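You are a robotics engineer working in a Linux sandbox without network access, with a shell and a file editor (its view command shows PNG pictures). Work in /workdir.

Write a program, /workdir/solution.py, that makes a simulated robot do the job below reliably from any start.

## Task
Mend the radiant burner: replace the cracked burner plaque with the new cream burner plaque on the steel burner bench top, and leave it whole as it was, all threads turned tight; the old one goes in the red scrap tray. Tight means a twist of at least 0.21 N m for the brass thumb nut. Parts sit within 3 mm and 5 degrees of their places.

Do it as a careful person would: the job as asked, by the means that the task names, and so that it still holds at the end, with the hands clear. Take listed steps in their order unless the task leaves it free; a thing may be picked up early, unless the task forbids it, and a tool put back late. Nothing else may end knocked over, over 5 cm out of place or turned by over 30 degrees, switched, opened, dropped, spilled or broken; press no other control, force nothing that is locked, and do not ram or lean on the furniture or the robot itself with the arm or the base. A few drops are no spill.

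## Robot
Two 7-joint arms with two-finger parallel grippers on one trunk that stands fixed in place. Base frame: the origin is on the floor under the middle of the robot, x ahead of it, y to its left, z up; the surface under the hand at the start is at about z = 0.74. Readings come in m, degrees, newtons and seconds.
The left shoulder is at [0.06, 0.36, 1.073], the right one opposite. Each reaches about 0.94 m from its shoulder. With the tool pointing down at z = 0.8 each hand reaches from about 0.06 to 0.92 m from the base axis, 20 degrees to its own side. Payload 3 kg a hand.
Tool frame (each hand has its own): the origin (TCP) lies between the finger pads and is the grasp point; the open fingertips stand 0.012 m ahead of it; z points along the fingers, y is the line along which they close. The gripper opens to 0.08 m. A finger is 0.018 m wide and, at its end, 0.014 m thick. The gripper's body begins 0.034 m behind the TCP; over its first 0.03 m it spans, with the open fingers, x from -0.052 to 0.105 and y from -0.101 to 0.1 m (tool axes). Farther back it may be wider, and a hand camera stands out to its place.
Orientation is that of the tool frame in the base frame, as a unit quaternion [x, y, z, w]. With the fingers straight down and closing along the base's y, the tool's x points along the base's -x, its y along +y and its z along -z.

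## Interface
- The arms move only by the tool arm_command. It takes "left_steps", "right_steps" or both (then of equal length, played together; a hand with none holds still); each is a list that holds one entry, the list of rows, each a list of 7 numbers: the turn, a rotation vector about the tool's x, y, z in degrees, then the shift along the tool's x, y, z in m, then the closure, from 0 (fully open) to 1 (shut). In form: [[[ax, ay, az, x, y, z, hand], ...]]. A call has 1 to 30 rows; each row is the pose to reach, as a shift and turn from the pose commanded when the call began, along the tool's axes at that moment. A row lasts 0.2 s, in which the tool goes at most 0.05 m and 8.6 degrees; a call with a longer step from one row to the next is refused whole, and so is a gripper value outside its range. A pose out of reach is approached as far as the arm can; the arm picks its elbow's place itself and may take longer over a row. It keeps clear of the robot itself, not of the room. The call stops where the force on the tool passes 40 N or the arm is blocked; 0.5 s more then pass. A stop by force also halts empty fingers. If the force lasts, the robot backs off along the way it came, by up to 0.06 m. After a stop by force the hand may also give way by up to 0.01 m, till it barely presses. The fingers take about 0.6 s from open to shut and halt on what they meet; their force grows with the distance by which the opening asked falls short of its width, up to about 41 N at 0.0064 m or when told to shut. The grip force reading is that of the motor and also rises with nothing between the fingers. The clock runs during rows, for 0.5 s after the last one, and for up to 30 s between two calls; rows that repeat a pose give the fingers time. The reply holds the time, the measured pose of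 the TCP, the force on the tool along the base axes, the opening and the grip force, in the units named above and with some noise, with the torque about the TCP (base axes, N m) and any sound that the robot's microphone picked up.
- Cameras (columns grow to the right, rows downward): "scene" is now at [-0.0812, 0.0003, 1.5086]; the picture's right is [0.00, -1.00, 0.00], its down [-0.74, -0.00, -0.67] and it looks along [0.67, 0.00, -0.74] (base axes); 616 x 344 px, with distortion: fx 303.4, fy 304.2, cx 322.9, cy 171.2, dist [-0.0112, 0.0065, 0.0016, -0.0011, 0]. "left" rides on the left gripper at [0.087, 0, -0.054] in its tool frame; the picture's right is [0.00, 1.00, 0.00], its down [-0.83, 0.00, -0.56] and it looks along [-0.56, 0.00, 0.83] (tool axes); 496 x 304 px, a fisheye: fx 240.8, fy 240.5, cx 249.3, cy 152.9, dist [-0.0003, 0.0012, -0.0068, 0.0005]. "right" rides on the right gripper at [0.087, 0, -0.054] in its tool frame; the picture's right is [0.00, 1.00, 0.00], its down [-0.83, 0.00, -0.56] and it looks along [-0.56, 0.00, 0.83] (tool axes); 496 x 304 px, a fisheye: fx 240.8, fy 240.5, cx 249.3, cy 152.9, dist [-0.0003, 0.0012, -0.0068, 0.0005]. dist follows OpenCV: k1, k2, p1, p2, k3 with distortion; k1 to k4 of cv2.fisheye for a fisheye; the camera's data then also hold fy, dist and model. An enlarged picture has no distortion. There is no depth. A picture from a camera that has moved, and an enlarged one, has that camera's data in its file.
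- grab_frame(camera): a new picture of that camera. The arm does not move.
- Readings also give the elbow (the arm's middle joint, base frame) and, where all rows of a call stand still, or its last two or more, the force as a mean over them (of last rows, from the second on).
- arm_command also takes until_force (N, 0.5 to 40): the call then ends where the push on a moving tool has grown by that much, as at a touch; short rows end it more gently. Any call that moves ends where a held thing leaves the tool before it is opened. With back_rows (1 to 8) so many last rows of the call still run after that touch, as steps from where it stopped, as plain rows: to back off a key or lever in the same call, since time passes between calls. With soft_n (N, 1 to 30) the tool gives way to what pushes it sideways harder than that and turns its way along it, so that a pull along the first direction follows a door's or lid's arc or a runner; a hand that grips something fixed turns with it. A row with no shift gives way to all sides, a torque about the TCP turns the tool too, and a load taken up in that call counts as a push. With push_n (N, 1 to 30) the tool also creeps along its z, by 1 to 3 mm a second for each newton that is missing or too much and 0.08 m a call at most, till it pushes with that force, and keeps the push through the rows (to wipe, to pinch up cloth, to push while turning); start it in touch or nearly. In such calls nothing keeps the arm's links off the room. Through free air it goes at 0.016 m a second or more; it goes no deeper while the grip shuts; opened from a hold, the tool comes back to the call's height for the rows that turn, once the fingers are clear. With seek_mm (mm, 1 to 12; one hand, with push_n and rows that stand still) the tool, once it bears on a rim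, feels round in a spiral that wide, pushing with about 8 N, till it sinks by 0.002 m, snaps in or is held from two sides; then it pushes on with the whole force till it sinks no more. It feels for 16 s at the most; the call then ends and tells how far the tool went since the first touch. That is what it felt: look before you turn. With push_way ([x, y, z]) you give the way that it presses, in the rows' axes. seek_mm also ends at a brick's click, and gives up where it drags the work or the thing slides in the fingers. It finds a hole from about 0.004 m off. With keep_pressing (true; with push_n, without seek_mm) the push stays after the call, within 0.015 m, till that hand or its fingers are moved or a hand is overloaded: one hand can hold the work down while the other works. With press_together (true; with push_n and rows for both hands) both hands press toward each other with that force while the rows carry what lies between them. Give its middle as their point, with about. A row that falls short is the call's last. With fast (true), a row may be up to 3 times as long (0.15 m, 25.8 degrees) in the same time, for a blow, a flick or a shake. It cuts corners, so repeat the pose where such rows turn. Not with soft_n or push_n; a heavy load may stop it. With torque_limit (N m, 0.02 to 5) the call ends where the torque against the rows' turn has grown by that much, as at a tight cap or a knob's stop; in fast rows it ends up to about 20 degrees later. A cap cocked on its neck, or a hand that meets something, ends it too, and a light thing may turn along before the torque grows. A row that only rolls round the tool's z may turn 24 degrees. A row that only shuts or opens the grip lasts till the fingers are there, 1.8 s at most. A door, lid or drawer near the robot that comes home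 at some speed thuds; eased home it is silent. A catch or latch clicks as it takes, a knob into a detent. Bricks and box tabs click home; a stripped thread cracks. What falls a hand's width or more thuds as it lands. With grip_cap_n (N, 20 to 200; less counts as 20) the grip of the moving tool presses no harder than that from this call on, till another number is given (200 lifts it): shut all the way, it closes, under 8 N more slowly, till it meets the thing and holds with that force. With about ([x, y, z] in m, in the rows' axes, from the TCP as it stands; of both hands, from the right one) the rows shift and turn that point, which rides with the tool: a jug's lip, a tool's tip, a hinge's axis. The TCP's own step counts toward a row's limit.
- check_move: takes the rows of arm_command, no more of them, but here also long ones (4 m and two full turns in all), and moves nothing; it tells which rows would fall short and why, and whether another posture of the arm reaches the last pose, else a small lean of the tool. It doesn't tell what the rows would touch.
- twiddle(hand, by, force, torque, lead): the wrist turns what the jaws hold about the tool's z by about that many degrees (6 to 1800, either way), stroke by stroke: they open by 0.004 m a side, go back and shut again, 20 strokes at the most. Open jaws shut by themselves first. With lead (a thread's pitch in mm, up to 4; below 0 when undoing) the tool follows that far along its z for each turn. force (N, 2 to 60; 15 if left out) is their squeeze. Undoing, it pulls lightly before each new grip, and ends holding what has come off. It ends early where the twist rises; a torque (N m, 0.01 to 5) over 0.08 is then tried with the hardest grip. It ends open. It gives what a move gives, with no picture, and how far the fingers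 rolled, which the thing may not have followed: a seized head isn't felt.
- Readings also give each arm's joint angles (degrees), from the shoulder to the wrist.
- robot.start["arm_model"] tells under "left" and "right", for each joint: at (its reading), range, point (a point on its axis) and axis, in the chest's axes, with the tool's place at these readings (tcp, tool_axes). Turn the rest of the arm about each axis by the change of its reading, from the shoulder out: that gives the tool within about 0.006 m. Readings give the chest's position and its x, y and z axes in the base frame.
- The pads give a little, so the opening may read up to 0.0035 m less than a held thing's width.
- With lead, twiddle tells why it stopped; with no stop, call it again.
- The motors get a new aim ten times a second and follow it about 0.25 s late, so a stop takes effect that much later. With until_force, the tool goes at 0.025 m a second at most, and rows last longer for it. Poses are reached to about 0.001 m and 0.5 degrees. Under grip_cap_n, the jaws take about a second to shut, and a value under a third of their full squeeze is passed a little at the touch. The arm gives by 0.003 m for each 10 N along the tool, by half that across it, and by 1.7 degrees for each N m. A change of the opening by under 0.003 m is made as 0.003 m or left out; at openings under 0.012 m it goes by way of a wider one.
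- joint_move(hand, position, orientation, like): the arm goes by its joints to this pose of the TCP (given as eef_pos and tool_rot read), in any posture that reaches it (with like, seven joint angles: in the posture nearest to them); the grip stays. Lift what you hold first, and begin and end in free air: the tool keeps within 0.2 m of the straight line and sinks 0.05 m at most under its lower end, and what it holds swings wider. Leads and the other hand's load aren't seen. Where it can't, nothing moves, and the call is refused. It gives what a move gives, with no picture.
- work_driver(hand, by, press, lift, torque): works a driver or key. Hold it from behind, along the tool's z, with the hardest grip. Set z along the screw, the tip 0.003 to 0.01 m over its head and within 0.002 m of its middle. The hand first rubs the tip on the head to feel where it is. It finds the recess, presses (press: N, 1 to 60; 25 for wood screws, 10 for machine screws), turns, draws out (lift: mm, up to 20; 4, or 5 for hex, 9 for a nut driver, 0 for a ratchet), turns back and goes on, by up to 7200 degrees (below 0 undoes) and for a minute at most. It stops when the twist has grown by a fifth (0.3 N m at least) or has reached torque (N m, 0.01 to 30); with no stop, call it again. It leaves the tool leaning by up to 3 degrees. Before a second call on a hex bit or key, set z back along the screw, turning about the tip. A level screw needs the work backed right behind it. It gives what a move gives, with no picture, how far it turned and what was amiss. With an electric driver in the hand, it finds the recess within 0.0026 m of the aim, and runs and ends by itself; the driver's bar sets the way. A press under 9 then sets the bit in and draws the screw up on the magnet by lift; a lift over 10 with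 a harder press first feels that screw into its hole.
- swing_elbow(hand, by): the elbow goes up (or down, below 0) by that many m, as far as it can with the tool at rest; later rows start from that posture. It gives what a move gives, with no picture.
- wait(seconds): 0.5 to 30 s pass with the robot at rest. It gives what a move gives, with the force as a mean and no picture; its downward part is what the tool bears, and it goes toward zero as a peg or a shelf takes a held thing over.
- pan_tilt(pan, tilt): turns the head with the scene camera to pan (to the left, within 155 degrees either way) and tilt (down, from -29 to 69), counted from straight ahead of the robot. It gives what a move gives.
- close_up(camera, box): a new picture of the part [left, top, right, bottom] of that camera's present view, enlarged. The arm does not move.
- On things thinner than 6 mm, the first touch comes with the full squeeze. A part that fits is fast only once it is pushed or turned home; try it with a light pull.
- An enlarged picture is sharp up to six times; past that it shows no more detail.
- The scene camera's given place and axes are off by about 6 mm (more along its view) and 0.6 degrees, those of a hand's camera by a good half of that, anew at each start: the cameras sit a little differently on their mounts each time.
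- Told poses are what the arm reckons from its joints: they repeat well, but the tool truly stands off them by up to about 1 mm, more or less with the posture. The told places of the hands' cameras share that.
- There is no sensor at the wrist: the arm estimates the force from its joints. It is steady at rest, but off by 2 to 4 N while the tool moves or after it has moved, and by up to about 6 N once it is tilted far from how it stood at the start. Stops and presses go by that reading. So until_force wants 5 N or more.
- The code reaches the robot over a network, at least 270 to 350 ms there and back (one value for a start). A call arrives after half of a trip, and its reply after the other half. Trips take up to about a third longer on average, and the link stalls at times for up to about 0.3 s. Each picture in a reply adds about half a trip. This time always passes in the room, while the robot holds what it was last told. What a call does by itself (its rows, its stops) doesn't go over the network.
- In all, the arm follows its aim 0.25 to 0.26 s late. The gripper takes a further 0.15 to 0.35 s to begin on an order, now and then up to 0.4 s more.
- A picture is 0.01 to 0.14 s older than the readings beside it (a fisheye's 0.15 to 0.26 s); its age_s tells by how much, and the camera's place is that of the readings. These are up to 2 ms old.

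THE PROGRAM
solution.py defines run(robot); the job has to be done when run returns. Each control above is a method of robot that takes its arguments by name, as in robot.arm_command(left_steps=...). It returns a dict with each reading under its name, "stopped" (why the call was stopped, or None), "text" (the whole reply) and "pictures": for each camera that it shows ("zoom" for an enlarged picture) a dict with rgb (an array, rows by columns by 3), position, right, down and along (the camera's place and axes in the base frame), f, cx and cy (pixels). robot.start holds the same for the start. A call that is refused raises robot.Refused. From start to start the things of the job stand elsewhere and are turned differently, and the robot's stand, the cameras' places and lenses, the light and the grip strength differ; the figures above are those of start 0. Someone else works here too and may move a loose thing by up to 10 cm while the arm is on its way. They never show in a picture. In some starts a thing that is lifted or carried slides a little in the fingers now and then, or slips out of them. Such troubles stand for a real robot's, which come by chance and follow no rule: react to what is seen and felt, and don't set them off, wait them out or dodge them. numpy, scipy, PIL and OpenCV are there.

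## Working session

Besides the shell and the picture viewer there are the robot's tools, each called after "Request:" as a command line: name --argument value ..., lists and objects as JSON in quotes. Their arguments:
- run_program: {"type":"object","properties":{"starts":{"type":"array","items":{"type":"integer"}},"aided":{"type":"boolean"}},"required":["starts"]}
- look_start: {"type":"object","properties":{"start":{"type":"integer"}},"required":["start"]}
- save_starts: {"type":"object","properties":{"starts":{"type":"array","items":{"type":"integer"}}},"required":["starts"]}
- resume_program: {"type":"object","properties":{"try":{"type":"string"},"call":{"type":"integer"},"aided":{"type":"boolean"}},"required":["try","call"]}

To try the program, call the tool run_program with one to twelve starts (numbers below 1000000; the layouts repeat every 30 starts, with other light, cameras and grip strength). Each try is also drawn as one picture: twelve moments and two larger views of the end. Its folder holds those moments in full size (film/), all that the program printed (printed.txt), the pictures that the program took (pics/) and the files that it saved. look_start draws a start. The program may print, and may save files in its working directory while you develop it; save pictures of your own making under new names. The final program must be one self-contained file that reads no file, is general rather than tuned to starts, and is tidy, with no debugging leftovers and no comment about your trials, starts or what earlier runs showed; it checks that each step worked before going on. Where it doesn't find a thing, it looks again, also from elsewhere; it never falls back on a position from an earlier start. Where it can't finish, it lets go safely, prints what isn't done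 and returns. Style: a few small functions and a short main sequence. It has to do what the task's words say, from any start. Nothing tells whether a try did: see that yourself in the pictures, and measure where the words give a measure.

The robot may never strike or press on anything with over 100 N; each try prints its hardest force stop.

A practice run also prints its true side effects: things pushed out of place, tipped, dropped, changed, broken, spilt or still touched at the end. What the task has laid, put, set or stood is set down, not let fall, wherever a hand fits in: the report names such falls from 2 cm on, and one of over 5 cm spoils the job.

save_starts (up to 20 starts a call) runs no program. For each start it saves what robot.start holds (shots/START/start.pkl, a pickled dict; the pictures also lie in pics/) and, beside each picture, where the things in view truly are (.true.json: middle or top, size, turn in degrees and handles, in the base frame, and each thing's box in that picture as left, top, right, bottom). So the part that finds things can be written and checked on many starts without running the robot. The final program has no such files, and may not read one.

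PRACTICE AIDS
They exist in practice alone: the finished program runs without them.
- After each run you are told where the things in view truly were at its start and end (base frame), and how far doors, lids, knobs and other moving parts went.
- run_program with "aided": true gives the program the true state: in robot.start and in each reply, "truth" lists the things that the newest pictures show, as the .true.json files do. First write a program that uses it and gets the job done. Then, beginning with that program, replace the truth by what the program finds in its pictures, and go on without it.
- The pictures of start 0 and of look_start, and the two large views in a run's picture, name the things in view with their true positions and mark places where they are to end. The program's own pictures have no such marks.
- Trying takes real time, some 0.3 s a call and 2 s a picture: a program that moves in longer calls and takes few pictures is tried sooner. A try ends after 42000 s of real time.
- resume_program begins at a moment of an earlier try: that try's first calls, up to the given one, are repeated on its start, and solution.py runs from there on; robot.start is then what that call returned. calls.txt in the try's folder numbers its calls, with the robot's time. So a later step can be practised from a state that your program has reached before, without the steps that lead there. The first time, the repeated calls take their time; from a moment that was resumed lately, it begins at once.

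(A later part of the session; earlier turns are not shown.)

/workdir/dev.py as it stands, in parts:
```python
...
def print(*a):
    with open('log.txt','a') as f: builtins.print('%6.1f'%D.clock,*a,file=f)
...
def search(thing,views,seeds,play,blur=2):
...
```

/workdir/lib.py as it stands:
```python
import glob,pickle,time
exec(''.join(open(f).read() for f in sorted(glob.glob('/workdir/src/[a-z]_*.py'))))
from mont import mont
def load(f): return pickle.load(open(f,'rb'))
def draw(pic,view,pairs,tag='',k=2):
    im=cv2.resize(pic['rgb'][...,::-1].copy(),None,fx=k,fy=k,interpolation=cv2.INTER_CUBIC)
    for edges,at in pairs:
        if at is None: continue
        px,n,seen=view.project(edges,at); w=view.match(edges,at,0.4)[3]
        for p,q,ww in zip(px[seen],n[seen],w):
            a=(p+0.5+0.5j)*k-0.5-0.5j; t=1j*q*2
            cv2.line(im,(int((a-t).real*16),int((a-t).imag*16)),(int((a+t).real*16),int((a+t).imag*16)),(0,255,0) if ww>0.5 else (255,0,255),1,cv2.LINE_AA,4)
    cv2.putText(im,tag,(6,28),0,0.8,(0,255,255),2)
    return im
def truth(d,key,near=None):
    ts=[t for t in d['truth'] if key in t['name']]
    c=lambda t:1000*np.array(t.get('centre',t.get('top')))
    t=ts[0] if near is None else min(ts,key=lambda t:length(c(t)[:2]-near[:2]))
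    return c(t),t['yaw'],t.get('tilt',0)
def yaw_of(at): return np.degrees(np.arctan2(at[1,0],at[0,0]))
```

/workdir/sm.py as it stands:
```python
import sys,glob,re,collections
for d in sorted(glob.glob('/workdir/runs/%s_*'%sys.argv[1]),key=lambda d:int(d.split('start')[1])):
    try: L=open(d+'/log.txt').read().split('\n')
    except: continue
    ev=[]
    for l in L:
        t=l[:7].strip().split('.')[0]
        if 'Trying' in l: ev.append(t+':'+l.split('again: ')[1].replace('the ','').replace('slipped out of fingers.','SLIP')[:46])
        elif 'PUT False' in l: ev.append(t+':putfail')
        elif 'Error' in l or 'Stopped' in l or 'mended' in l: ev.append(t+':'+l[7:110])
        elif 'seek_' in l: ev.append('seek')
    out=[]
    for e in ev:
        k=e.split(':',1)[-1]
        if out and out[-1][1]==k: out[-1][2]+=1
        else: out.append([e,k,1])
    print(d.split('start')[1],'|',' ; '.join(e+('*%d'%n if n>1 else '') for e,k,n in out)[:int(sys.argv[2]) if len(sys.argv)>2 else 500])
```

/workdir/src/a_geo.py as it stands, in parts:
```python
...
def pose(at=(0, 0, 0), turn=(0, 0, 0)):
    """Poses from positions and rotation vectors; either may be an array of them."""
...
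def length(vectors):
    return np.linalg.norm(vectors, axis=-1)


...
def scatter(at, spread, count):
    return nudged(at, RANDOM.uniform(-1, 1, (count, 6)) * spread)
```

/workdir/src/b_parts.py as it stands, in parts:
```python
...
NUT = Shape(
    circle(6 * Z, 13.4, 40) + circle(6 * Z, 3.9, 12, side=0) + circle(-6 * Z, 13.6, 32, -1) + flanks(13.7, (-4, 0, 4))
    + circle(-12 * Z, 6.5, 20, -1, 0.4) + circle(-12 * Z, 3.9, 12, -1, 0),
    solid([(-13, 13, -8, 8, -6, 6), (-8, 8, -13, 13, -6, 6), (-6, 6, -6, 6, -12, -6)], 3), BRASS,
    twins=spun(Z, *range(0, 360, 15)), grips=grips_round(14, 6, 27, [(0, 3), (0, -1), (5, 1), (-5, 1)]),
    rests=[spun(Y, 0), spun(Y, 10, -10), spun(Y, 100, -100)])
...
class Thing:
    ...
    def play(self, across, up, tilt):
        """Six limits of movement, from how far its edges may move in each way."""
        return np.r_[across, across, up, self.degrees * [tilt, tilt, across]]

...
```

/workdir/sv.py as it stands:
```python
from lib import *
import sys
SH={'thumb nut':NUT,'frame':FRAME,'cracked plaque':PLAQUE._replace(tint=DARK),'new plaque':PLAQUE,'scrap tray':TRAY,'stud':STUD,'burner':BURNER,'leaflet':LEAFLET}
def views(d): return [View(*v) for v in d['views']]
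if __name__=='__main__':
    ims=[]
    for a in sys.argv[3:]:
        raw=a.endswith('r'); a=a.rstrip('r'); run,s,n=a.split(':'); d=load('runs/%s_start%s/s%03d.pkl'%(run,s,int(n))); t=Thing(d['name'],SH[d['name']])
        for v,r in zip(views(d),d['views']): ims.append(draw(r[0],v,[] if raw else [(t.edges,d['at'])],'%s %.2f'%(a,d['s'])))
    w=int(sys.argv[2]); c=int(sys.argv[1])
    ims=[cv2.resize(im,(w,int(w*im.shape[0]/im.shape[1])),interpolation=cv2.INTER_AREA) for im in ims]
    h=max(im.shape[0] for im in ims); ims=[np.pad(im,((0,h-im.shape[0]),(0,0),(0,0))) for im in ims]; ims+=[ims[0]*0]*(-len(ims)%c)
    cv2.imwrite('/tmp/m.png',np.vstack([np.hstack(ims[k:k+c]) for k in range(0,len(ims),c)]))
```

Request:
run_program --starts '[72,73,74,75,76,77,78,79,80,81,82,83]' --aided true

```text
start 72: the program ran to its end; ended at 1787 s after 880 calls; force stops 0; side effects: none; picture: runs/022_start72/film.png
truly, at the start (base frame, m): cream burner plaque middle [0.625, 0.234, 0.789], turned -90.0 degrees; cream burner plaque middle [0.625, 0.14, 0.789], turned -90.0 degrees; cream burner plaque middle [0.463, 0.134, 0.749], turned -64.0 degrees; plaque clamp frame middle [0.625, 0.14, 0.813], turned -90.0 degrees; brass thumb nut middle [0.625, 0.302, 0.811], turned -90.0 degrees; brass thumb nut middle [0.625, -0.022, 0.811], turned -90.0 degrees; cracked burner plaque middle [0.625, 0.046, 0.789], turned -90.0 degrees; red scrap tray top [0.636, -0.166, 0.744], turned -121.0 degrees; red scrap tray middle [0.636, -0.166, 0.756], turned -121.0 degrees; radiant burner body middle [0.625, 0.176, 0.778], turned -90.0 degrees; leaflet middle [0.892, 0.016, 0.873], turned -96.0 degrees
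truly, at the end (base frame, m): cream burner plaque middle [0.621, 0.234, 0.789], turned -90.0 degrees; cream burner plaque middle [0.621, 0.14, 0.789], turned -90.0 degrees; cream burner plaque middle [0.621, 0.046, 0.789], turned -91.0 degrees; plaque clamp frame middle [0.621, 0.14, 0.813], turned -90.0 degrees; brass thumb nut middle [0.622, 0.302, 0.811], turned -74.0 degrees; brass thumb nut middle [0.62, -0.022, 0.811], turned 138.0 degrees; cracked burner plaque middle [0.637, -0.167, 0.753], turned -41.0 degrees; red scrap tray top [0.636, -0.166, 0.744], turned -121.0 degrees
1152.1 Trying again: the thumb nut is no longer where it was.
1778.6 The burner is mended.

start 73: the program ran to its end; ended at 1619 s after 831 calls; force stops 0; side effects: none; picture: runs/022_start73/film.png
truly, at the start (base frame, m): cream burner plaque middle [0.725, 0.084, 0.789], turned -90.0 degrees; cream burner plaque middle [0.725, -0.01, 0.789], turned -90.0 degrees; cream burner plaque middle [0.58, -0.077, 0.749], turned 18.0 degrees; plaque clamp frame middle [0.725, -0.01, 0.813], turned -90.0 degrees; brass thumb nut middle [0.725, 0.152, 0.811], turned -90.0 degrees; brass thumb nut middle [0.725, -0.172, 0.811], turned -90.0 degrees; cracked burner plaque middle [0.725, -0.104, 0.789], turned -90.0 degrees; red scrap tray top [0.83, -0.356, 0.744], turned -113.0 degrees; radiant burner body middle [0.725, 0.026, 0.778], turned -90.0 degrees
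truly, at the end (base frame, m): cream burner plaque middle [0.724, 0.083, 0.789], turned -90.0 degrees; cream burner plaque middle [0.724, -0.011, 0.789], turned -90.0 degrees; cream burner plaque middle [0.724, -0.105, 0.789], turned 90.0 degrees; plaque clamp frame middle [0.724, -0.012, 0.813], turned -90.0 degrees; brass thumb nut middle [0.724, 0.151, 0.811], turned -139.0 degrees; brass thumb nut middle [0.723, -0.173, 0.811], turned -21.0 degrees; cracked burner plaque middle [0.832, -0.357, 0.753], turned 168.0 degrees; red scrap tray top [0.83, -0.356, 0.744], turned -113.0 degrees
1610.0 The burner is mended.

start 74: the program ran to its end; ended at 1814 s after 886 calls; force stops 0; side effects: none; picture: runs/022_start74/film.png
truly, at the start (base frame, m): cream burner plaque middle [0.725, 0.234, 0.789], turned -90.0 degrees; cream burner plaque middle [0.725, 0.14, 0.789], turned -90.0 degrees; cream burner plaque middle [0.568, -0.132, 0.749], turned 101.0 degrees; plaque clamp frame middle [0.725, 0.14, 0.813], turned -90.0 degrees; brass thumb nut middle [0.725, 0.302, 0.811], turned -90.0 degrees; brass thumb nut middle [0.725, -0.022, 0.811], turned -90.0 degrees; cracked burner plaque middle [0.725, 0.046, 0.789], turned -90.0 degrees; red scrap tray top [0.568, 0.121, 0.744], turned 97.0 degrees; red scrap tray middle [0.568, 0.121, 0.756], turned 97.0 degrees; radiant burner body middle [0.725, 0.176, 0.778], turned -90.0 degrees
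truly, at the end (base frame, m): cream burner plaque middle [0.723, 0.235, 0.789], turned -90.0 degrees; cream burner plaque middle [0.723, 0.141, 0.789], turned -90.0 degrees; cream burner plaque middle [0.724, 0.047, 0.789], turned 90.0 degrees; plaque clamp frame middle [0.724, 0.142, 0.813], turned -90.0 degrees; brass thumb nut middle [0.723, 0.303, 0.811], turned 48.0 degrees; brass thumb nut middle [0.723, -0.021, 0.811], turned -9.0 degrees; cracked burner plaque middle [0.568, 0.12, 0.753], turned -4.0 degrees; red scrap tray top [0.568, 0.121, 0.744], turned 97.0 degrees
1804.5 The burner is mended.

start 75: the program ran to its end; ended at 1665 s after 843 calls; force stops 0; side effects: none; picture: runs/022_start75/film.png
truly, at the start (base frame, m): cream burner plaque middle [0.725, 0.134, 0.789], turned -90.0 degrees; cream burner plaque middle [0.725, 0.04, 0.789], turned -90.0 degrees; cream burner plaque middle [0.546, -0.274, 0.749], turned 1.0 degrees; plaque clamp frame middle [0.725, 0.04, 0.813], turned -90.0 degrees; brass thumb nut middle [0.725, 0.202, 0.811], turned -90.0 degrees; brass thumb nut middle [0.725, -0.122, 0.811], turned -90.0 degrees; cracked burner plaque middle [0.725, -0.054, 0.789], turned -90.0 degrees; red scrap tray top [0.808, -0.297, 0.744], turned -70.0 degrees; red scrap tray middle [0.808, -0.297, 0.756], turned -70.0 degrees; radiant burner body middle [0.725, 0.076, 0.778], turned -90.0 degrees
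truly, at the end (base frame, m): cream burner plaque middle [0.725, 0.132, 0.789], turned -90.0 degrees; cream burner plaque middle [0.726, 0.038, 0.789], turned -90.0 degrees; cream burner plaque middle [0.726, -0.055, 0.789], turned 91.0 degrees; plaque clamp frame middle [0.726, 0.037, 0.813], turned -90.0 degrees; brass thumb nut middle [0.725, 0.2, 0.811], turned 73.0 degrees; brass thumb nut middle [0.726, -0.124, 0.811], turned -43.0 degrees; cracked burner plaque middle [0.809, -0.297, 0.753], turned -150.0 degrees; red scrap tray top [0.808, -0.297, 0.744], turned -70.0 degrees
1655.3 The burner is mended.

start 76: the program ran to its end; ended at 1658 s after 850 calls; force stops 0; side effects: none; picture: runs/022_start76/film.png
truly, at the start (base frame, m): cream burner plaque middle [0.775, 0.184, 0.789], turned -90.0 degrees; cream burner plaque middle [0.775, 0.09, 0.789], turned -90.0 degrees; cream burner plaque middle [0.752, -0.178, 0.749], turned -37.0 degrees; plaque clamp frame middle [0.775, 0.09, 0.813], turned -90.0 degrees; brass thumb nut middle [0.775, 0.252, 0.811], turned -90.0 degrees; brass thumb nut middle [0.775, -0.072, 0.811], turned -90.0 degrees; cracked burner plaque middle [0.775, -0.004, 0.789], turned -90.0 degrees; red scrap tray top [0.545, 0.003, 0.744], turned 93.0 degrees; red scrap tray middle [0.545, 0.003, 0.756], turned 93.0 degrees; radiant burner body middle [0.775, 0.126, 0.778], turned -90.0 degrees
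truly, at the end (base frame, m): cream burner plaque middle [0.775, 0.183, 0.789], turned -90.0 degrees; cream burner plaque middle [0.775, 0.089, 0.789], turned -90.0 degrees; cream burner plaque middle [0.775, -0.004, 0.789], turned 90.0 degrees; plaque clamp frame middle [0.775, 0.09, 0.813], turned -90.0 degrees; brass thumb nut middle [0.774, 0.251, 0.811], turned -145.0 degrees; brass thumb nut middle [0.774, -0.073, 0.811], turned 145.0 degrees; cracked burner plaque middle [0.547, 0.003, 0.753], turned -166.0 degrees; red scrap tray top [0.545, 0.003, 0.744], turned 93.0 degrees
 836.0 Trying again: the cracked plaque slipped out of the fingers.
1649.0 The burner is mended.

start 77: the program ran to its end; ended at 1977 s after 956 calls; force stops 0; side effects: none; picture: runs/022_start77/film.png
truly, at the start (base frame, m): cream burner plaque middle [0.775, 0.234, 0.789], turned -90.0 degrees; cream burner plaque middle [0.775, 0.14, 0.789], turned -90.0 degrees; cream burner plaque middle [0.656, -0.048, 0.749], turned -122.0 degrees; plaque clamp frame middle [0.775, 0.14, 0.813], turned -90.0 degrees; brass thumb nut middle [0.775, 0.302, 0.811], turned -90.0 degrees; brass thumb nut middle [0.775, -0.022, 0.811], turned -90.0 degrees; cracked burner plaque middle [0.775, 0.046, 0.789], turned -90.0 degrees; red scrap tray top [0.826, -0.178, 0.744], turned -99.0 degrees; radiant burner body middle [0.775, 0.176, 0.778], turned -90.0 degrees; red scrap tray middle [0.826, -0.178, 0.756], turned -99.0 degrees
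truly, at the end (base frame, m): cream burner plaque middle [0.773, 0.232, 0.789], turned -91.0 degrees; cream burner plaque middle [0.773, 0.138, 0.789], turned -91.0 degrees; cream burner plaque middle [0.772, 0.044, 0.789], turned -91.0 degrees; plaque clamp frame middle [0.773, 0.138, 0.813], turned -91.0 degrees; brass thumb nut middle [0.774, 0.3, 0.811], turned 105.0 degrees; brass thumb nut middle [0.771, -0.024, 0.811], turned 136.0 degrees; cracked burner plaque middle [0.825, -0.178, 0.753], turned -179.0 degrees; red scrap tray top [0.826, -0.178, 0.744], turned -99.0 degrees
 892.7 Trying again: there is no way to take hold of the cracked plaque.
1967.0 The burner is mended.

start 78: the program ran to its end; ended at 1740 s after 875 calls; force stops 0; side effects: none; picture: runs/022_start78/film.png
truly, at the start (base frame, m): cream burner plaque middle [0.725, 0.184, 0.789], turned -90.0 degrees; cream burner plaque middle [0.725, 0.09, 0.789], turned -90.0 degrees; cream burner plaque middle [0.603, 0.091, 0.749], turned 54.0 degrees; plaque clamp frame middle [0.725, 0.09, 0.813], turned -90.0 degrees; brass thumb nut middle [0.725, 0.252, 0.811], turned -90.0 degrees; brass thumb nut middle [0.725, -0.072, 0.811], turned -90.0 degrees; cracked burner plaque middle [0.725, -0.004, 0.789], turned -90.0 degrees; red scrap tray top [0.518, -0.217, 0.744], turned 76.0 degrees; red scrap tray middle [0.518, -0.217, 0.756], turned 76.0 degrees; radiant burner body middle [0.725, 0.126, 0.778], turned -90.0 degrees; leaflet middle [0.94, 0.011, 0.873], turned -75.0 degrees
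truly, at the end (base frame, m): cream burner plaque middle [0.724, 0.183, 0.789], turned -90.0 degrees; cream burner plaque middle [0.723, 0.089, 0.789], turned -91.0 degrees; cream burner plaque middle [0.722, -0.005, 0.789], turned 90.0 degrees; plaque clamp frame middle [0.724, 0.089, 0.813], turned 90.0 degrees; brass thumb nut middle [0.724, 0.251, 0.811], turned 46.0 degrees; brass thumb nut middle [0.722, -0.073, 0.811], turned -21.0 degrees; cracked burner plaque middle [0.519, -0.218, 0.753], turned 176.0 degrees; red scrap tray top [0.518, -0.217, 0.744], turned 76.0 degrees; red scrap tray middle [0.518, -0.217, 0.756], turned 76.0 degrees
1041.0 Trying again: the frame slipped out of the fingers.
1730.7 The burner is mended.

start 79: the program ran to its end; ended at 1964 s after 941 calls; force stops 0; side effects: none; picture: runs/022_start79/film.png
truly, at the start (base frame, m): cream burner plaque middle [0.625, 0.234, 0.789], turned -90.0 degrees; cream burner plaque middle [0.625, 0.14, 0.789], turned -90.0 degrees; cream burner plaque middle [0.476, -0.051, 0.749], turned 19.0 degrees; plaque clamp frame middle [0.625, 0.14, 0.813], turned -90.0 degrees; brass thumb nut middle [0.625, 0.302, 0.811], turned -90.0 degrees; brass thumb nut middle [0.625, -0.022, 0.811], turned -90.0 degrees; cracked burner plaque middle [0.625, 0.046, 0.789], turned -90.0 degrees; red scrap tray top [0.679, -0.233, 0.744], turned -31.0 degrees; red scrap tray middle [0.679, -0.233, 0.756], turned -31.0 degrees; radiant burner body middle [0.625, 0.176, 0.778], turned -90.0 degrees; leaflet middle [0.832, 0.273, 0.873], turned -81.0 degrees
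truly, at the end (base frame, m): cream burner plaque middle [0.624, 0.235, 0.789], turned -89.0 degrees; cream burner plaque middle [0.626, 0.141, 0.789], turned -89.0 degrees; cream burner plaque middle [0.627, 0.047, 0.789], turned 91.0 degrees; plaque clamp frame middle [0.626, 0.142, 0.813], turned -89.0 degrees; brass thumb nut middle [0.623, 0.303, 0.811], turned -74.0 degrees; brass thumb nut middle [0.627, -0.021, 0.811], turned 113.0 degrees; cracked burner plaque middle [0.68, -0.233, 0.753], turned -111.0 degrees; red scrap tray top [0.679, -0.233, 0.744], turned -31.0 degrees; red scrap tray middle [0.679, -0.233, 0.756], turned -31.0 degrees
1955.7 The burner is mended.

start 80: the program ran to its end; ended at 1739 s after 843 calls; force stops 0; side effects: none; picture: runs/022_start80/film.png
truly, at the start (base frame, m): cream burner plaque middle [0.625, 0.234, 0.789], turned -90.0 degrees; cream burner plaque middle [0.625, 0.14, 0.789], turned -90.0 degrees; cream burner plaque middle [0.374, -0.034, 0.749], turned -148.0 degrees; plaque clamp frame middle [0.625, 0.14, 0.813], turned -90.0 degrees; brass thumb nut middle [0.625, 0.302, 0.811], turned -90.0 degrees; brass thumb nut middle [0.625, -0.022, 0.811], turned -90.0 degrees; cracked burner plaque middle [0.625, 0.046, 0.789], turned -90.0 degrees; red scrap tray top [0.617, -0.144, 0.744], turned -81.0 degrees; red scrap tray middle [0.617, -0.144, 0.756], turned -81.0 degrees; radiant burner body middle [0.625, 0.176, 0.778], turned -90.0 degrees
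truly, at the end (base frame, m): cream burner plaque middle [0.626, 0.235, 0.789], turned -90.0 degrees; cream burner plaque middle [0.626, 0.141, 0.789], turned -90.0 degrees; cream burner plaque middle [0.626, 0.048, 0.789], turned -91.0 degrees; plaque clamp frame middle [0.626, 0.141, 0.813], turned -90.0 degrees; brass thumb nut middle [0.506, 0.419, 0.749], turned 84.0 degrees; brass thumb nut middle [0.626, -0.021, 0.811], turned 154.0 degrees; cracked burner plaque middle [0.617, -0.143, 0.753], turned -162.0 degrees; red scrap tray top [0.617, -0.144, 0.744], turned -81.0 degrees
n: there is no way to take hold of the thumb nut.
1730.7 Stopped because it failed ten times. Not done: screw the first nut on; screw the second nut on; tighten the first nut; tighten the second nut.

start 81: the program ran to its end; ended at 1739 s after 890 calls; force stops 0; side effects: none; picture: runs/022_start81/film.png
truly, at the start (base frame, m): cream burner plaque middle [0.725, 0.134, 0.789], turned -90.0 degrees; cream burner plaque middle [0.725, 0.04, 0.789], turned -90.0 degrees; cream burner plaque middle [0.471, -0.155, 0.749], turned -71.0 degrees; plaque clamp frame middle [0.725, 0.04, 0.813], turned -90.0 degrees; brass thumb nut middle [0.725, 0.202, 0.811], turned -90.0 degrees; brass thumb nut middle [0.725, -0.122, 0.811], turned -90.0 degrees; cracked burner plaque middle [0.725, -0.054, 0.789], turned -90.0 degrees; red scrap tray top [0.767, -0.318, 0.744], turned -78.0 degrees; radiant burner body middle [0.725, 0.076, 0.778], turned -90.0 degrees; red scrap tray middle [0.767, -0.318, 0.756], turned -78.0 degrees; leaflet middle [0.972, 0.012, 0.873], turned -98.0 degrees
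truly, at the end (base frame, m): cream burner plaque middle [0.725, 0.133, 0.789], turned -90.0 degrees; cream burner plaque middle [0.725, 0.039, 0.789], turned -91.0 degrees; cream burner plaque middle [0.724, -0.055, 0.789], turned -90.0 degrees; plaque clamp frame middle [0.725, 0.038, 0.813], turned -90.0 degrees; brass thumb nut middle [0.725, 0.201, 0.811], turned 91.0 degrees; brass thumb nut middle [0.723, -0.123, 0.811], turned -47.0 degrees; cracked burner plaque middle [0.767, -0.318, 0.753], turned -158.0 degrees; red scrap tray top [0.767, -0.318, 0.744], turned -78.0 degrees
1730.0 The burner is mended.

start 82: the program ran to its end; ended at 1840 s after 886 calls; force stops 0; side effects: none; picture: runs/022_start82/film.png
truly, at the start (base frame, m): cream burner plaque middle [0.625, 0.084, 0.789], turned -90.0 degrees; cream burner plaque middle [0.625, -0.01, 0.789], turned -90.0 degrees; cream burner plaque middle [0.661, -0.327, 0.749], turned -68.0 degrees; plaque clamp frame middle [0.625, -0.01, 0.813], turned -90.0 degrees; brass thumb nut middle [0.625, 0.152, 0.811], turned -90.0 degrees; brass thumb nut middle [0.625, -0.172, 0.811], turned -90.0 degrees; cracked burner plaque middle [0.625, -0.104, 0.789], turned -90.0 degrees; red scrap tray top [0.426, -0.129, 0.744], turned 37.0 degrees; leaflet middle [0.873, -0.113, 0.873], turned -94.0 degrees; red scrap tray middle [0.426, -0.129, 0.756], turned 37.0 degrees; radiant burner body middle [0.625, 0.026, 0.778], turned -90.0 degrees
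truly, at the end (base frame, m): cream burner plaque middle [0.626, 0.084, 0.789], turned -90.0 degrees; cream burner plaque middle [0.626, -0.01, 0.789], turned -90.0 degrees; cream burner plaque middle [0.625, -0.104, 0.789], turned 90.0 degrees; plaque clamp frame middle [0.626, -0.011, 0.813], turned -90.0 degrees; brass thumb nut middle [0.626, 0.152, 0.811], turned 93.0 degrees; brass thumb nut middle [0.625, -0.172, 0.811], turned -3.0 degrees; cracked burner plaque middle [0.426, -0.128, 0.753], turned -63.0 degrees; red scrap tray top [0.426, -0.129, 0.744], turned 37.0 degrees; red scrap tray middle [0.426, -0.129, 0.756], turned 37.0 degrees
1098.0 Trying again: the frame slipped out of the fingers.
1830.0 The burner is mended.

start 83: the program ran to its end; ended at 2076 s after 1028 calls; force stops 0; side effects: none; picture: runs/022_start83/film.png
truly, at the start (base frame, m): cream burner plaque middle [0.625, 0.184, 0.789], turned -90.0 degrees; cream burner plaque middle [0.625, 0.09, 0.789], turned -90.0 degrees; cream burner plaque middle [0.518, 0.165, 0.749], turned 107.0 degrees; plaque clamp frame middle [0.625, 0.09, 0.813], turned -90.0 degrees; brass thumb nut middle [0.625, 0.252, 0.811], turned -90.0 degrees; brass thumb nut middle [0.625, -0.072, 0.811], turned -90.0 degrees; cracked burner plaque middle [0.625, -0.004, 0.789], turned -90.0 degrees; red scrap tray top [0.685, -0.209, 0.744], turned -109.0 degrees; red scrap tray middle [0.685, -0.209, 0.756], turned -109.0 degrees; radiant burner body middle [0.625, 0.126, 0.778], turned -90.0 degrees; leaflet middle [0.9, 0.181, 0.873], turned -86.0 degrees
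truly, at the end (base frame, m): cream burner plaque middle [0.624, 0.185, 0.789], turned -90.0 degrees; cream burner plaque middle [0.625, 0.091, 0.789], turned -89.0 degrees; cream burner plaque middle [0.625, -0.002, 0.789], turned 91.0 degrees; plaque clamp frame middle [0.625, 0.091, 0.813], turned -90.0 degrees; brass thumb nut middle [0.623, 0.253, 0.811], turned -66.0 degrees; brass thumb nut middle [0.625, -0.071, 0.811], turned 136.0 degrees; cracked burner plaque middle [0.686, -0.21, 0.753], turned 172.0 degrees; red scrap tray top [0.685, -0.209, 0.744], turned -109.0 degrees
 688.3 Trying again: the thumb nut slipped out of the fingers.
1236.6 Trying again: the new plaque slipped out of the fingers.
2067.3 The burner is mended.
```

```bash
cd /workdir; python sm.py 022 300; echo; sed -n '/STEP run_down thumb nut True/,$p' runs/022_start80/log.txt | cut -c1-170 | head -24; echo; grep -B6 'no way' runs/022_start77/log.txt | cut -c1-220; grep -h ' JM ' runs/022_*/log.txt | awk '{print $4}' | tr -d '[]' | awk -F, '{a=($3<0?-$3:$3); if(a>m)m=a; if(a>60)n++} END{print NR,m,n}'; grep -h ' JM ' runs/022_*/log.txt | cut -c10-150 | awk 'length>75' | head -3; grep -c 'out of reach' runs/022_*/log.txt | tr '\n' ' '
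```

```text
72 | 1152:thumb nut is no longer where it was. ; 1778:The burner is mended.
73 | 1610:The burner is mended.
74 | 1804:The burner is mended.
75 | 1655:The burner is mended.
76 | 836:cracked plaque SLIP ; 1649:The burner is mended.
77 | 892:there is no way to take hold of cracked plaque ; 1967:The burner is mended.
78 | 1041:frame SLIP ; 1730:The burner is mended.
79 | seek*4 ; 1222:putfail ; 1955:The burner is mended.
80 | seek ; 1167:thumb nut SLIP ; 1242:thumb nut is no longer where it was. ; 1546:there is no way to take hold of thumb nut. ; seek*2 ; 1703:there is no way to take hold of thumb nut.*2 ; 1730:Stopped because it failed ten times. Not done: screw the first nut on; screw the second nut on; tighten
81 | seek ; 1730:The burner is mended.
82 | 1098:frame SLIP ; 1830:The burner is mended.
83 | 688:thumb nut SLIP ; 1236:new plaque SLIP ; 2067:The burner is mended.


 869.6    JM l [-5.0,-20.0,-15.0,150.0,-7.0,49.0,-15.0] -> [-20.0,-19.0,-0.0,150.0,-0.0,49.0,-20.0] 
 882.5   S047 inspect scrap tray 0.58 [824.9,-178.9,739.1] yaw 80.7 tilt 0.7 | err [-1.2,-1.0,-0.9] yaw -99.0 tilt None 0s
 892.7   S048 inspect new plaque 0.68 [655.6,-48.3,748.7] yaw 58.4 tilt 1.0 | err [-0.4,-0.3,-0.3] yaw -122.0 tilt 0 0s
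 892.7 PLAN cracked plaque None
 892.7 PLAN cracked plaque None
 892.7 PLAN cracked plaque None
 892.7 Trying again: there is no way to take hold of the cracked plaque.
266 117.0 2
 JM r [-5.0,-20.0,-15.0,150.0,-7.0,49.0,-15.0] -> [-20.0,-19.0,-0.0,150.0,-0.0,49.0,-20.0] 
 JM r [-42.0,-21.0,22.0,150.0,10.0,49.0,-28.0] -> [-20.0,-19.0,0.0,151.0,-0.0,48.0,-20.0] 
 JM r [-36.0,-20.0,16.0,150.0,7.0,49.0,-25.0] -> [-20.0,-19.0,0.0,151.0,-0.0,48.0,-20.0] 
runs/022_start72/log.txt:0 runs/022_start73/log.txt:0 runs/022_start74/log.txt:0 runs/022_start75/log.txt:0 runs/022_start76/log.txt:0 runs/022_start77/log.txt:0 runs/022_start78/log.txt:0 runs/022_start79/log.txt:0 runs/022_start80/log.txt:0 runs/022_start81/log.txt:0 runs/022_start82/log.txt:0 runs/022_start83/log.txt:0 
```

```bash
cd /workdir && awk '$1>1150 && $1<1720' runs/022_start80/log.txt | grep -v ' JM \|STEP\|scrap tray\|inspect new\|until=7\|PLAN thumb nut None' | cut -c1-150; echo; grep -A4 'inspect cracked' runs/022_start77/log.txt | grep -v JM | cut -c1-170 | head -12
```

```text
1157.1   S064 pick_up thumb nut 0.64 [506.5,-119.5,752.0] yaw 20.1 tilt 1.0 | err [1.5,0.5,-0.0] yaw -85.0 tilt 0 0s
1165.6 PICKED thumb nut w 27.3
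1167.3    | r  [506.4,-120.1,864.0] F [0.0,0.0,-1.0] Tz -0.02 heard: thud / stop r 5: held thing left tool; commanded pose is now measured one
1167.3 Trying again: the thumb nut slipped out of the fingers.
1175.2   S065 inspect thumb nut 0.00 none 0s
1185.2   S066 near thumb nut 0.56 [451.8,-42.1,746.2] yaw -11.6 tilt 4.5 | err [0.6,0.8,-5.8] yaw -166.0 tilt 180 0s
1198.1   S067 inspect thumb nut 0.51 [452.5,-42.7,746.5] yaw -16.8 tilt 1.1 | err [1.5,0.3,-5.5] yaw -166.0 tilt 180 0s
1209.2 PLAN thumb nut 5.8 right take [452.0,-43.0,754.0] yaw 43 lean 1 put [627.0,-21.0,827.0] yaw 45 lean 0
1222.0   S068 inspect stud 0.41 [626.9,-21.0,817.8] yaw 122.0 tilt 4.4 | err [0.9,1.0,1.3] yaw -90.0 tilt 0 1s
1242.0   S069 pick_up thumb nut 0.00 none 0s
1242.0 Trying again: the thumb nut is no longer where it was.
1252.9   S070 inspect thumb nut 0.00 none 0s
1272.8   S071 near thumb nut 0.54 [484.1,13.9,746.4] yaw -153.9 tilt 0.8 | err [0.1,0.8,-5.6] yaw -171.0 tilt 180 0s
1293.6   S072 inspect thumb nut 0.56 [484.7,13.7,746.2] yaw -143.1 tilt 0.6 | err [0.7,0.7,-5.8] yaw -171.0 tilt 180 1s
1305.9 PLAN thumb nut 6.0 right take [485.0,14.0,753.0] yaw 37 lean 1 put [627.0,-21.0,827.0] yaw 30 lean 0
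1318.5   S073 inspect stud 0.43 [627.4,-21.1,817.1] yaw 118.9 tilt 5.4 | err [1.4,0.9,0.6] yaw -90.0 tilt 0 1s
1339.1   S074 pick_up thumb nut 0.56 [485.0,13.3,746.2] yaw 15.3 tilt 0.6 | err [1.0,0.3,-5.8] yaw -171.0 tilt 180 0s
1344.2    | r until=8 [485.0,12.9,752.8] F [1.0,0.0,0.0] Tz 0.0 stop r 10: TOUCH
1347.7 PICKED thumb nut w 26.9
1352.0   S075 check_hold thumb nut 0.46 [628.4,-20.6,861.5] yaw 33.0 tilt 1.0 | err [1.4,0.5,-6.5] yaw -171.0 tilt 179 0s
1365.0 PUT True [0.3,0.0,-4.2]
1375.5   S076 inspect thumb nut 0.47 [627.4,-20.8,808.3] yaw -28.9 tilt 1.5 | err [1.4,0.3,-5.7] yaw -173.0 tilt 180 0s
1375.5 PLAN thumb nut 30.6 right take [624.0,-20.0,817.0] yaw 165 lean 50 put [624.0,-20.0,829.0] yaw 165 lean 50
1384.8   S077 inspect stud 0.30 [626.5,-22.0,822.2] yaw 142.0 tilt 32.4 | err [0.5,-0.0,5.7] yaw -90.0 tilt 0 1s
1392.1   S078 pick_up thumb nut 0.71 [627.1,-20.3,808.2] yaw 168.8 tilt 1.2 | err [1.1,0.7,-5.8] yaw -173.0 tilt 180 0s
1400.6 PICKED thumb nut w 26.5
1403.5   S079 check_hold thumb nut 0.70 [626.8,-20.5,862.5] yaw 168.8 tilt 2.5 | err [0.9,1.6,-5.5] yaw -177.0 tilt 179 0s
1416.8 PUT True [0.8,1.3,-3.0]
1434.0   S080 inspect thumb nut 0.42 [627.2,-20.8,808.2] yaw 108.4 tilt 2.5 | err [1.3,0.3,-5.8] yaw 176.0 tilt 180 0s
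1445.0 PLAN thumb nut 30.7 right take [624.0,-20.0,817.0] yaw 167 lean 51 put [623.0,-21.0,829.0] yaw 165 lean 50
1457.8   S081 inspect stud 0.22 [626.1,-21.8,822.3] yaw 124.2 tilt 32.9 | err [0.1,-0.8,5.8] yaw -90.0 tilt 0 1s
1479.2   S082 pick_up thumb nut 0.70 [627.0,-20.1,808.3] yaw -175.0 tilt 2.5 | err [1.1,0.9,-5.7] yaw 176.0 tilt 180 0s
1487.6 PICKED thumb nut w 26.9
1490.5   S083 check_hold thumb nut 0.66 [626.3,-21.7,863.8] yaw 170.8 tilt 6.7 | err [1.2,-0.0,-4.2] yaw 171.0 tilt 178 0s
1504.0 PUT True [1.2,0.7,-1.9]
1535.2   S084 inspect thumb nut 0.47 [627.9,-20.3,808.5] yaw -166.2 tilt 3.2 | err [1.0,0.8,-5.5] yaw 165.0 tilt 180 0s
1546.2 Trying again: there is no way to take hold of the thumb nut.
1557.5   S086 inspect thumb nut 0.43 [628.1,-20.1,808.1] yaw -130.6 tilt 2.6 | err [1.2,1.0,-5.9] yaw 165.0 tilt 180 0s
1557.5 PLAN thumb nut 30.8 right take [625.0,-21.0,817.0] yaw 183 lean 51 put [623.0,-22.0,829.0] yaw 180 lean 50
1567.8   S087 inspect stud 0.30 [626.7,-21.6,822.2] yaw 19.9 tilt 34.4 | err [0.7,-0.6,5.7] yaw -90.0 tilt 0 1s
1576.5   S088 pick_up thumb nut 0.73 [627.5,-19.8,808.2] yaw 174.3 tilt 1.8 | err [0.5,1.3,-5.8] yaw 165.0 tilt 180 0s
1585.1 PICKED thumb nut w 26.5
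1588.2   S089 check_hold thumb nut 0.69 [626.0,-20.7,861.4] yaw -168.2 tilt 1.7 | err [0.9,1.4,-5.6] yaw 162.0 tilt 178 0s
1605.7    | r push_=6 seek_=3 [625.9,-20.7,817.5] F [1.0,-1.0,1.0] Tz 0.14 right went since first touch: [0.0005, 0.0023, -0.0149] / stop r 3: it sank
1607.5 PUT True [0.4,2.3,-4.0]
1624.5   S090 inspect thumb nut 0.47 [627.6,-20.3,808.5] yaw -176.9 tilt 1.9 | err [0.7,0.8,-5.5] yaw 165.0 tilt 180 0s
1624.5 PLAN thumb nut 30.7 right take [624.0,-21.0,818.0] yaw 182 lean 51 put [624.0,-22.0,829.0] yaw 180 lean 50
1635.2   S091 inspect stud 0.33 [626.8,-21.8,822.3] yaw 34.8 tilt 37.7 | err [0.8,-0.8,5.8] yaw -90.0 tilt 0 1s
1643.7   S092 pick_up thumb nut 0.70 [627.0,-19.9,808.8] yaw 173.5 tilt 1.8 | err [0.0,1.2,-5.2] yaw 165.0 tilt 180 0s
1652.4 PICKED thumb nut w 26.5
1655.5   S093 check_hold thumb nut 0.65 [626.7,-20.7,862.3] yaw -173.0 tilt 2.6 | err [0.8,1.5,-4.7] yaw 160.0 tilt 178 0s
1673.7    | r push_=6 seek_=3 [623.6,-19.9,818.7] F [1.0,-1.0,1.0] Tz 0.15 right went since first touch: [0.0001, 0.0022, -0.0146] / stop r 3: it sank
1675.5 PUT True [0.2,2.3,-4.1]
1692.9   S094 inspect thumb nut 0.42 [627.2,-20.3,808.2] yaw -107.7 tilt 2.4 | err [1.3,0.8,-5.8] yaw 154.0 tilt 180 0s
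1703.4 Trying again: there is no way to take hold of the thumb nut.
1716.7   S096 inspect thumb nut 0.46 [627.3,-20.5,808.0] yaw -137.2 tilt 1.2 | err [1.3,0.5,-6.0] yaw 154.0 tilt 180 0s

 858.2   S046 inspect cracked plaque 0.38 [774.3,44.6,789.2] yaw -90.4 tilt 5.5 | err [1.3,-0.4,0.2] yaw -90.0 tilt 0 1s
 858.2 PLAN cracked plaque None
 882.5   S047 inspect scrap tray 0.58 [824.9,-178.9,739.1] yaw 80.7 tilt 0.7 | err [-1.2,-1.0,-0.9] yaw -99.0 tilt None 0s
 892.7   S048 inspect new plaque 0.68 [655.6,-48.3,748.7] yaw 58.4 tilt 1.0 | err [-0.4,-0.3,-0.3] yaw -122.0 tilt 0 0s
--
 930.0   S050 inspect cracked plaque 0.41 [773.4,44.7,789.0] yaw -90.1 tilt 2.2 | err [0.4,-0.3,0.0] yaw -90.0 tilt 0 0s
 930.0 PLAN cracked plaque None
 954.8   S051 inspect scrap tray 0.57 [826.1,-178.9,739.1] yaw 80.6 tilt 1.3 | err [0.2,-1.0,-0.9] yaw -99.0 tilt None 0s
 964.2   S052 inspect new plaque 0.55 [655.6,-48.2,748.9] yaw 58.4 tilt 0.4 | err [-0.4,-0.2,-0.1] yaw -122.0 tilt 0 0s
--
1053.0   S056 inspect cracked plaque 0.66 [534.7,-80.1,749.1] yaw -90.1 tilt 0.6 | err [-0.3,-0.1,0.1] yaw -90.0 tilt 0 0s
1053.0 PLAN cracked plaque 8.6 right take [535.0,-80.0,761.0] yaw 90 lean 1 put [825.0,-179.0,765.0] yaw 1 lean 0
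```

```bash
cd /workdir && sed -n '/STEP fit new plaque True/,/STEP fit frame True/p' runs/022_start79/log.txt | grep -v ' JM \|STEP' | cut -c1-330; grep -h seek_ runs/022_start8[01]/log.txt runs/019_*/log.txt | cut -c1-300
```

```text
1049.2   S056 inspect frame 0.50 [465.3,201.4,740.0] yaw -74.8 tilt 0.2 | err [0.3,0.4,0.5] yaw -75.0 tilt 0 0s
1049.2 PLAN frame 3.3 left take [465.0,201.0,766.0] yaw -75 lean 0 put [625.0,142.0,824.0] yaw -90 lean 0
1060.8   S057 inspect stud 0.37 [625.5,-20.0,817.2] yaw 39.7 tilt 0.7 | err [1.5,1.0,0.7] yaw -90.0 tilt 0 1s
1069.9   S058 inspect stud 0.42 [623.7,304.2,817.4] yaw -90.2 tilt 0.4 | err [-0.3,1.2,0.9] yaw -90.0 tilt 0 1s
1076.8   S059 pick_up frame 0.29 [463.3,209.0,739.5] yaw -75.0 tilt 0.2 | err [-1.7,7.9,0.0] yaw -75.0 tilt 0 0s
1085.3 PICKED frame w 12.0
1089.9   S060 check_hold frame 0.25 [625.1,143.1,839.3] yaw -89.3 tilt 0.7 | err [0.3,8.1,-1.2] yaw -89.0 tilt 0 0s
1101.2    | l until=7 [624.5,142.4,842.2] F [0.0,-1.0,-1.0] Tz -0.09 stop r 5: TOUCH
1118.7    | l push_=6 seek_=3 [622.4,143.0,842.2] F [-2.0,-2.0,5.0] Tz -0.75 left went since first touch: [-0.0023, 0.0006, -0.0002]
1120.2    | l until=7 [622.1,143.1,842.2] F [-1.0,-1.0,1.0] Tz -0.25 stop r 3: TOUCH
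1123.1   S061 check_hold frame 0.37 [621.4,143.1,840.4] yaw -89.6 tilt 0.9 | err [0.4,8.3,-1.1] yaw -90.0 tilt 1 0s
1134.8    | l until=7 [625.5,141.9,842.2] F [-2.0,-1.0,0.0] Tz -0.35 stop r 4: TOUCH
1152.0    | l push_=6 seek_=3 [625.0,144.9,842.0] F [-0.0,-2.0,3.0] Tz -0.23 left went since first touch: [-0.0003, 0.0029, -0.0001]
1153.5    | l until=7 [624.7,145.0,842.0] F [-1.0,-2.0,-0.0] Tz -0.15 stop r 3: TOUCH
1156.2   S062 check_hold frame 0.48 [625.3,144.3,840.5] yaw -88.8 tilt 0.9 | err [0.1,8.4,0.0] yaw -89.0 tilt 1 0s
1167.6    | l until=7 [624.5,141.2,841.9] F [0.0,-1.0,0.0] Tz -0.3 stop r 4: TOUCH
1185.1    | l push_=6 seek_=3 [622.3,141.7,841.8] F [0.0,-2.0,4.0] Tz -0.44 left went since first touch: [-0.0024, 0.0006, -0.0001]
1186.6    | l until=7 [622.1,141.6,841.8] F [-0.0,-2.0,1.0] Tz -0.18 stop r 3: TOUCH
1189.2   S063 check_hold frame 0.37 [622.0,141.9,839.8] yaw -89.4 tilt 0.1 | err [-0.0,8.9,-0.7] yaw -90.0 tilt 0 0s
1200.5    | l until=7 [626.0,142.4,841.9] F [1.0,-2.0,-1.0] Tz -0.24 stop r 4: TOUCH
1218.0    | l push_=6 seek_=3 [623.0,142.6,841.6] F [0.0,-3.0,2.0] Tz -0.36 left went since first touch: [-0.0026, 0.0, -0.0002]
1219.5    | l until=7 [623.0,142.8,841.6] F [0.0,-2.0,-0.0] Tz -0.34 stop r 3: TOUCH
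1222.2 PUT False [-1.4,1.2,41.9]
1226.6   S064 check_hold frame 0.43 [466.3,201.2,783.0] yaw -75.0 tilt 0.3 | err [-1.8,8.1,-0.5] yaw -75.0 tilt 1 0s
1239.4    | l until=7 [464.7,201.5,764.4] F [-1.0,-1.0,1.0] Tz -0.31 stop r 6: TOUCH
1239.4 PUT True [-0.2,-0.0,-0.5]
1253.0   S065 inspect frame 0.54 [466.7,193.5,739.6] yaw -74.5 tilt 0.2 | err [-0.3,0.5,0.1] yaw -75.0 tilt 0 0s
1253.0 PLAN frame 3.1 left take [467.0,193.0,766.0] yaw -75 lean 0 put [625.0,142.0,824.0] yaw -90 lean 0
1264.4   S066 inspect stud 0.41 [625.5,-19.9,817.2] yaw 128.7 tilt 1.1 | err [1.5,1.1,0.7] yaw -90.0 tilt 0 1s
1273.4   S067 inspect stud 0.43 [623.7,304.3,817.5] yaw -58.1 tilt 1.5 | err [-0.3,1.3,1.0] yaw -90.0 tilt 0 1s
1280.9   S068 pick_up frame 0.53 [466.9,193.3,739.5] yaw -74.7 tilt 1.1 | err [0.2,0.4,0.0] yaw -75.0 tilt 0 0s
1289.3 PICKED frame w 11.7
1293.8   S069 check_hold frame 0.51 [625.3,143.4,840.5] yaw -89.6 tilt 1.0 | err [0.1,0.4,-1.0] yaw -90.0 tilt 1 0s
1307.4    | l until=7 [624.8,142.5,824.0] F [-0.0,-3.0,-1.0] Tz -0.33 stop r 14: TOUCH
1307.4 PUT True [0.4,0.2,-0.5]
1320.1   S070 inspect frame 0.45 [624.6,142.6,797.7] yaw -89.7 tilt 0.5 | err [-0.3,0.6,0.2] yaw -90.0 tilt 0 0s
 993.1    | r push_=6 seek_=3 [625.8,48.2,800.8] F [2.0,0.0,-0.0] Tz 0.09 right went since first touch: [-0.0006, 0.0005, -0.0006] / stop r 3: it sank and bears again, or is held from two sides; commanded pose is now measured one
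1605.7    | r push_=6 seek_=3 [625.9,-20.7,817.5] F [1.0,-1.0,1.0] Tz 0.14 right went since first touch: [0.0005, 0.0023, -0.0149] / stop r 3: it sank and bears again, or is held from two sides; commanded pose is now measured one
1673.7    | r push_=6 seek_=3 [623.6,-19.9,818.7] F [1.0,-1.0,1.0] Tz 0.15 right went since first touch: [0.0001, 0.0022, -0.0146] / stop r 3: it sank and bears again, or is held from two sides; commanded pose is now measured one
1016.7    | l push_=6 seek_=3 [725.7,44.7,824.9] F [-0.0,1.0,1.0] Tz 0.2 left went since first touch: [-0.0001, 0.0032, -0.0189] / stop r 3: it sank and bears again, or is held from two sides; commanded pose is now measured one
 991.6    | l push_=6 seek_=3 [622.6,97.0,800.4] F [0.0,-1.0,-1.0] Tz -0.11 left went since first touch: [-0.0024, 0.0012, -0.0001] / stop r 3: it sank and bears again, or is held from two sides; commanded pose is now measured one
 920.7    | r push_=6 seek_=3 [670.4,-107.7,800.6] F [-1.0,2.0,2.0] Tz 0.01 right went since first touch: [-0.0027, -0.0027, -0.0006] / stop r 3: it sank and bears again, or is held from two sides; commanded pose is now measured one
```

```bash
cd /workdir && cat > t9.py <<'E'
from sv import *
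import re
flip=pose(turn=180*X)
out=[]
for run in sorted(glob.glob('runs/019_start71')+glob.glob('runs/022_start8[03]')+glob.glob('runs/022_start7[24]')):
    for l in open(run+'/log.txt'):
        m=re.search(r' S(\d+) (inspect|near|check_hold) thumb nut \d\.\d\d .*err (\[.*?\]) yaw \S+ tilt (\S+)',l)
        if m and length(np.array(eval(m[3])))<8:
            d=load(run+'/s%s.pkl'%m[1]); t=Thing(d['name'],NUT); vs=views(d)
            a=d['at'] if d['at'][2,2]>0 else d['at']@flip
            r=[search(t,vs,scatter(g,t.play(2,2,1),500),t.play(1.5,1.5,1.5))[1] for g in (a,a@flip)]
            out.append((m[2],int(m[4])//30*30,round(r[0],2),round(r[1],2)))
import collections
g=collections.defaultdict(list)
for w,t,a,b in out: g[(w,t)].append((a,b))
for k,v in sorted(g.items()):
    v=np.array(v); print(k,len(v),'up',v[:,0].min(),np.median(v[:,0]),'flip',v[:,1].min(),np.median(v[:,1]),'up-flip range',(v[:,0]-v[:,1]).min().round(2),(v[:,0]-v[:,1]).max().round(2))
E
python t9.py; python sv.py 4 400 022:80:67r 022:80:76r 022:80:75r 022:80:79r 022:79:59 022:79:68
```

```text
('check_hold', 0) 19 up 0.52 0.61 flip 0.26 0.46 up-flip range 0.11 0.32
('check_hold', 150) 5 up 0.49 0.66 flip 0.45 0.48 up-flip range 0.01 0.27
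('inspect', 0) 83 up 0.51 0.57 flip 0.25 0.4 up-flip range 0.1 0.32
('inspect', 90) 10 up 0.19 0.24 flip 0.22 0.225 up-flip range -0.31 0.03
('inspect', 180) 9 up 0.41 0.49 flip 0.41 0.44 up-flip range -0.01 0.07
('near', 0) 1 up 0.64 0.64 flip 0.44 0.44 up-flip range 0.2 0.2
('near', 90) 10 up 0.21 0.24 flip 0.19 0.24 up-flip range -0.05 0.06
('near', 180) 2 up 0.54 0.55 flip 0.53 0.545 up-flip range -0.02 0.03
```

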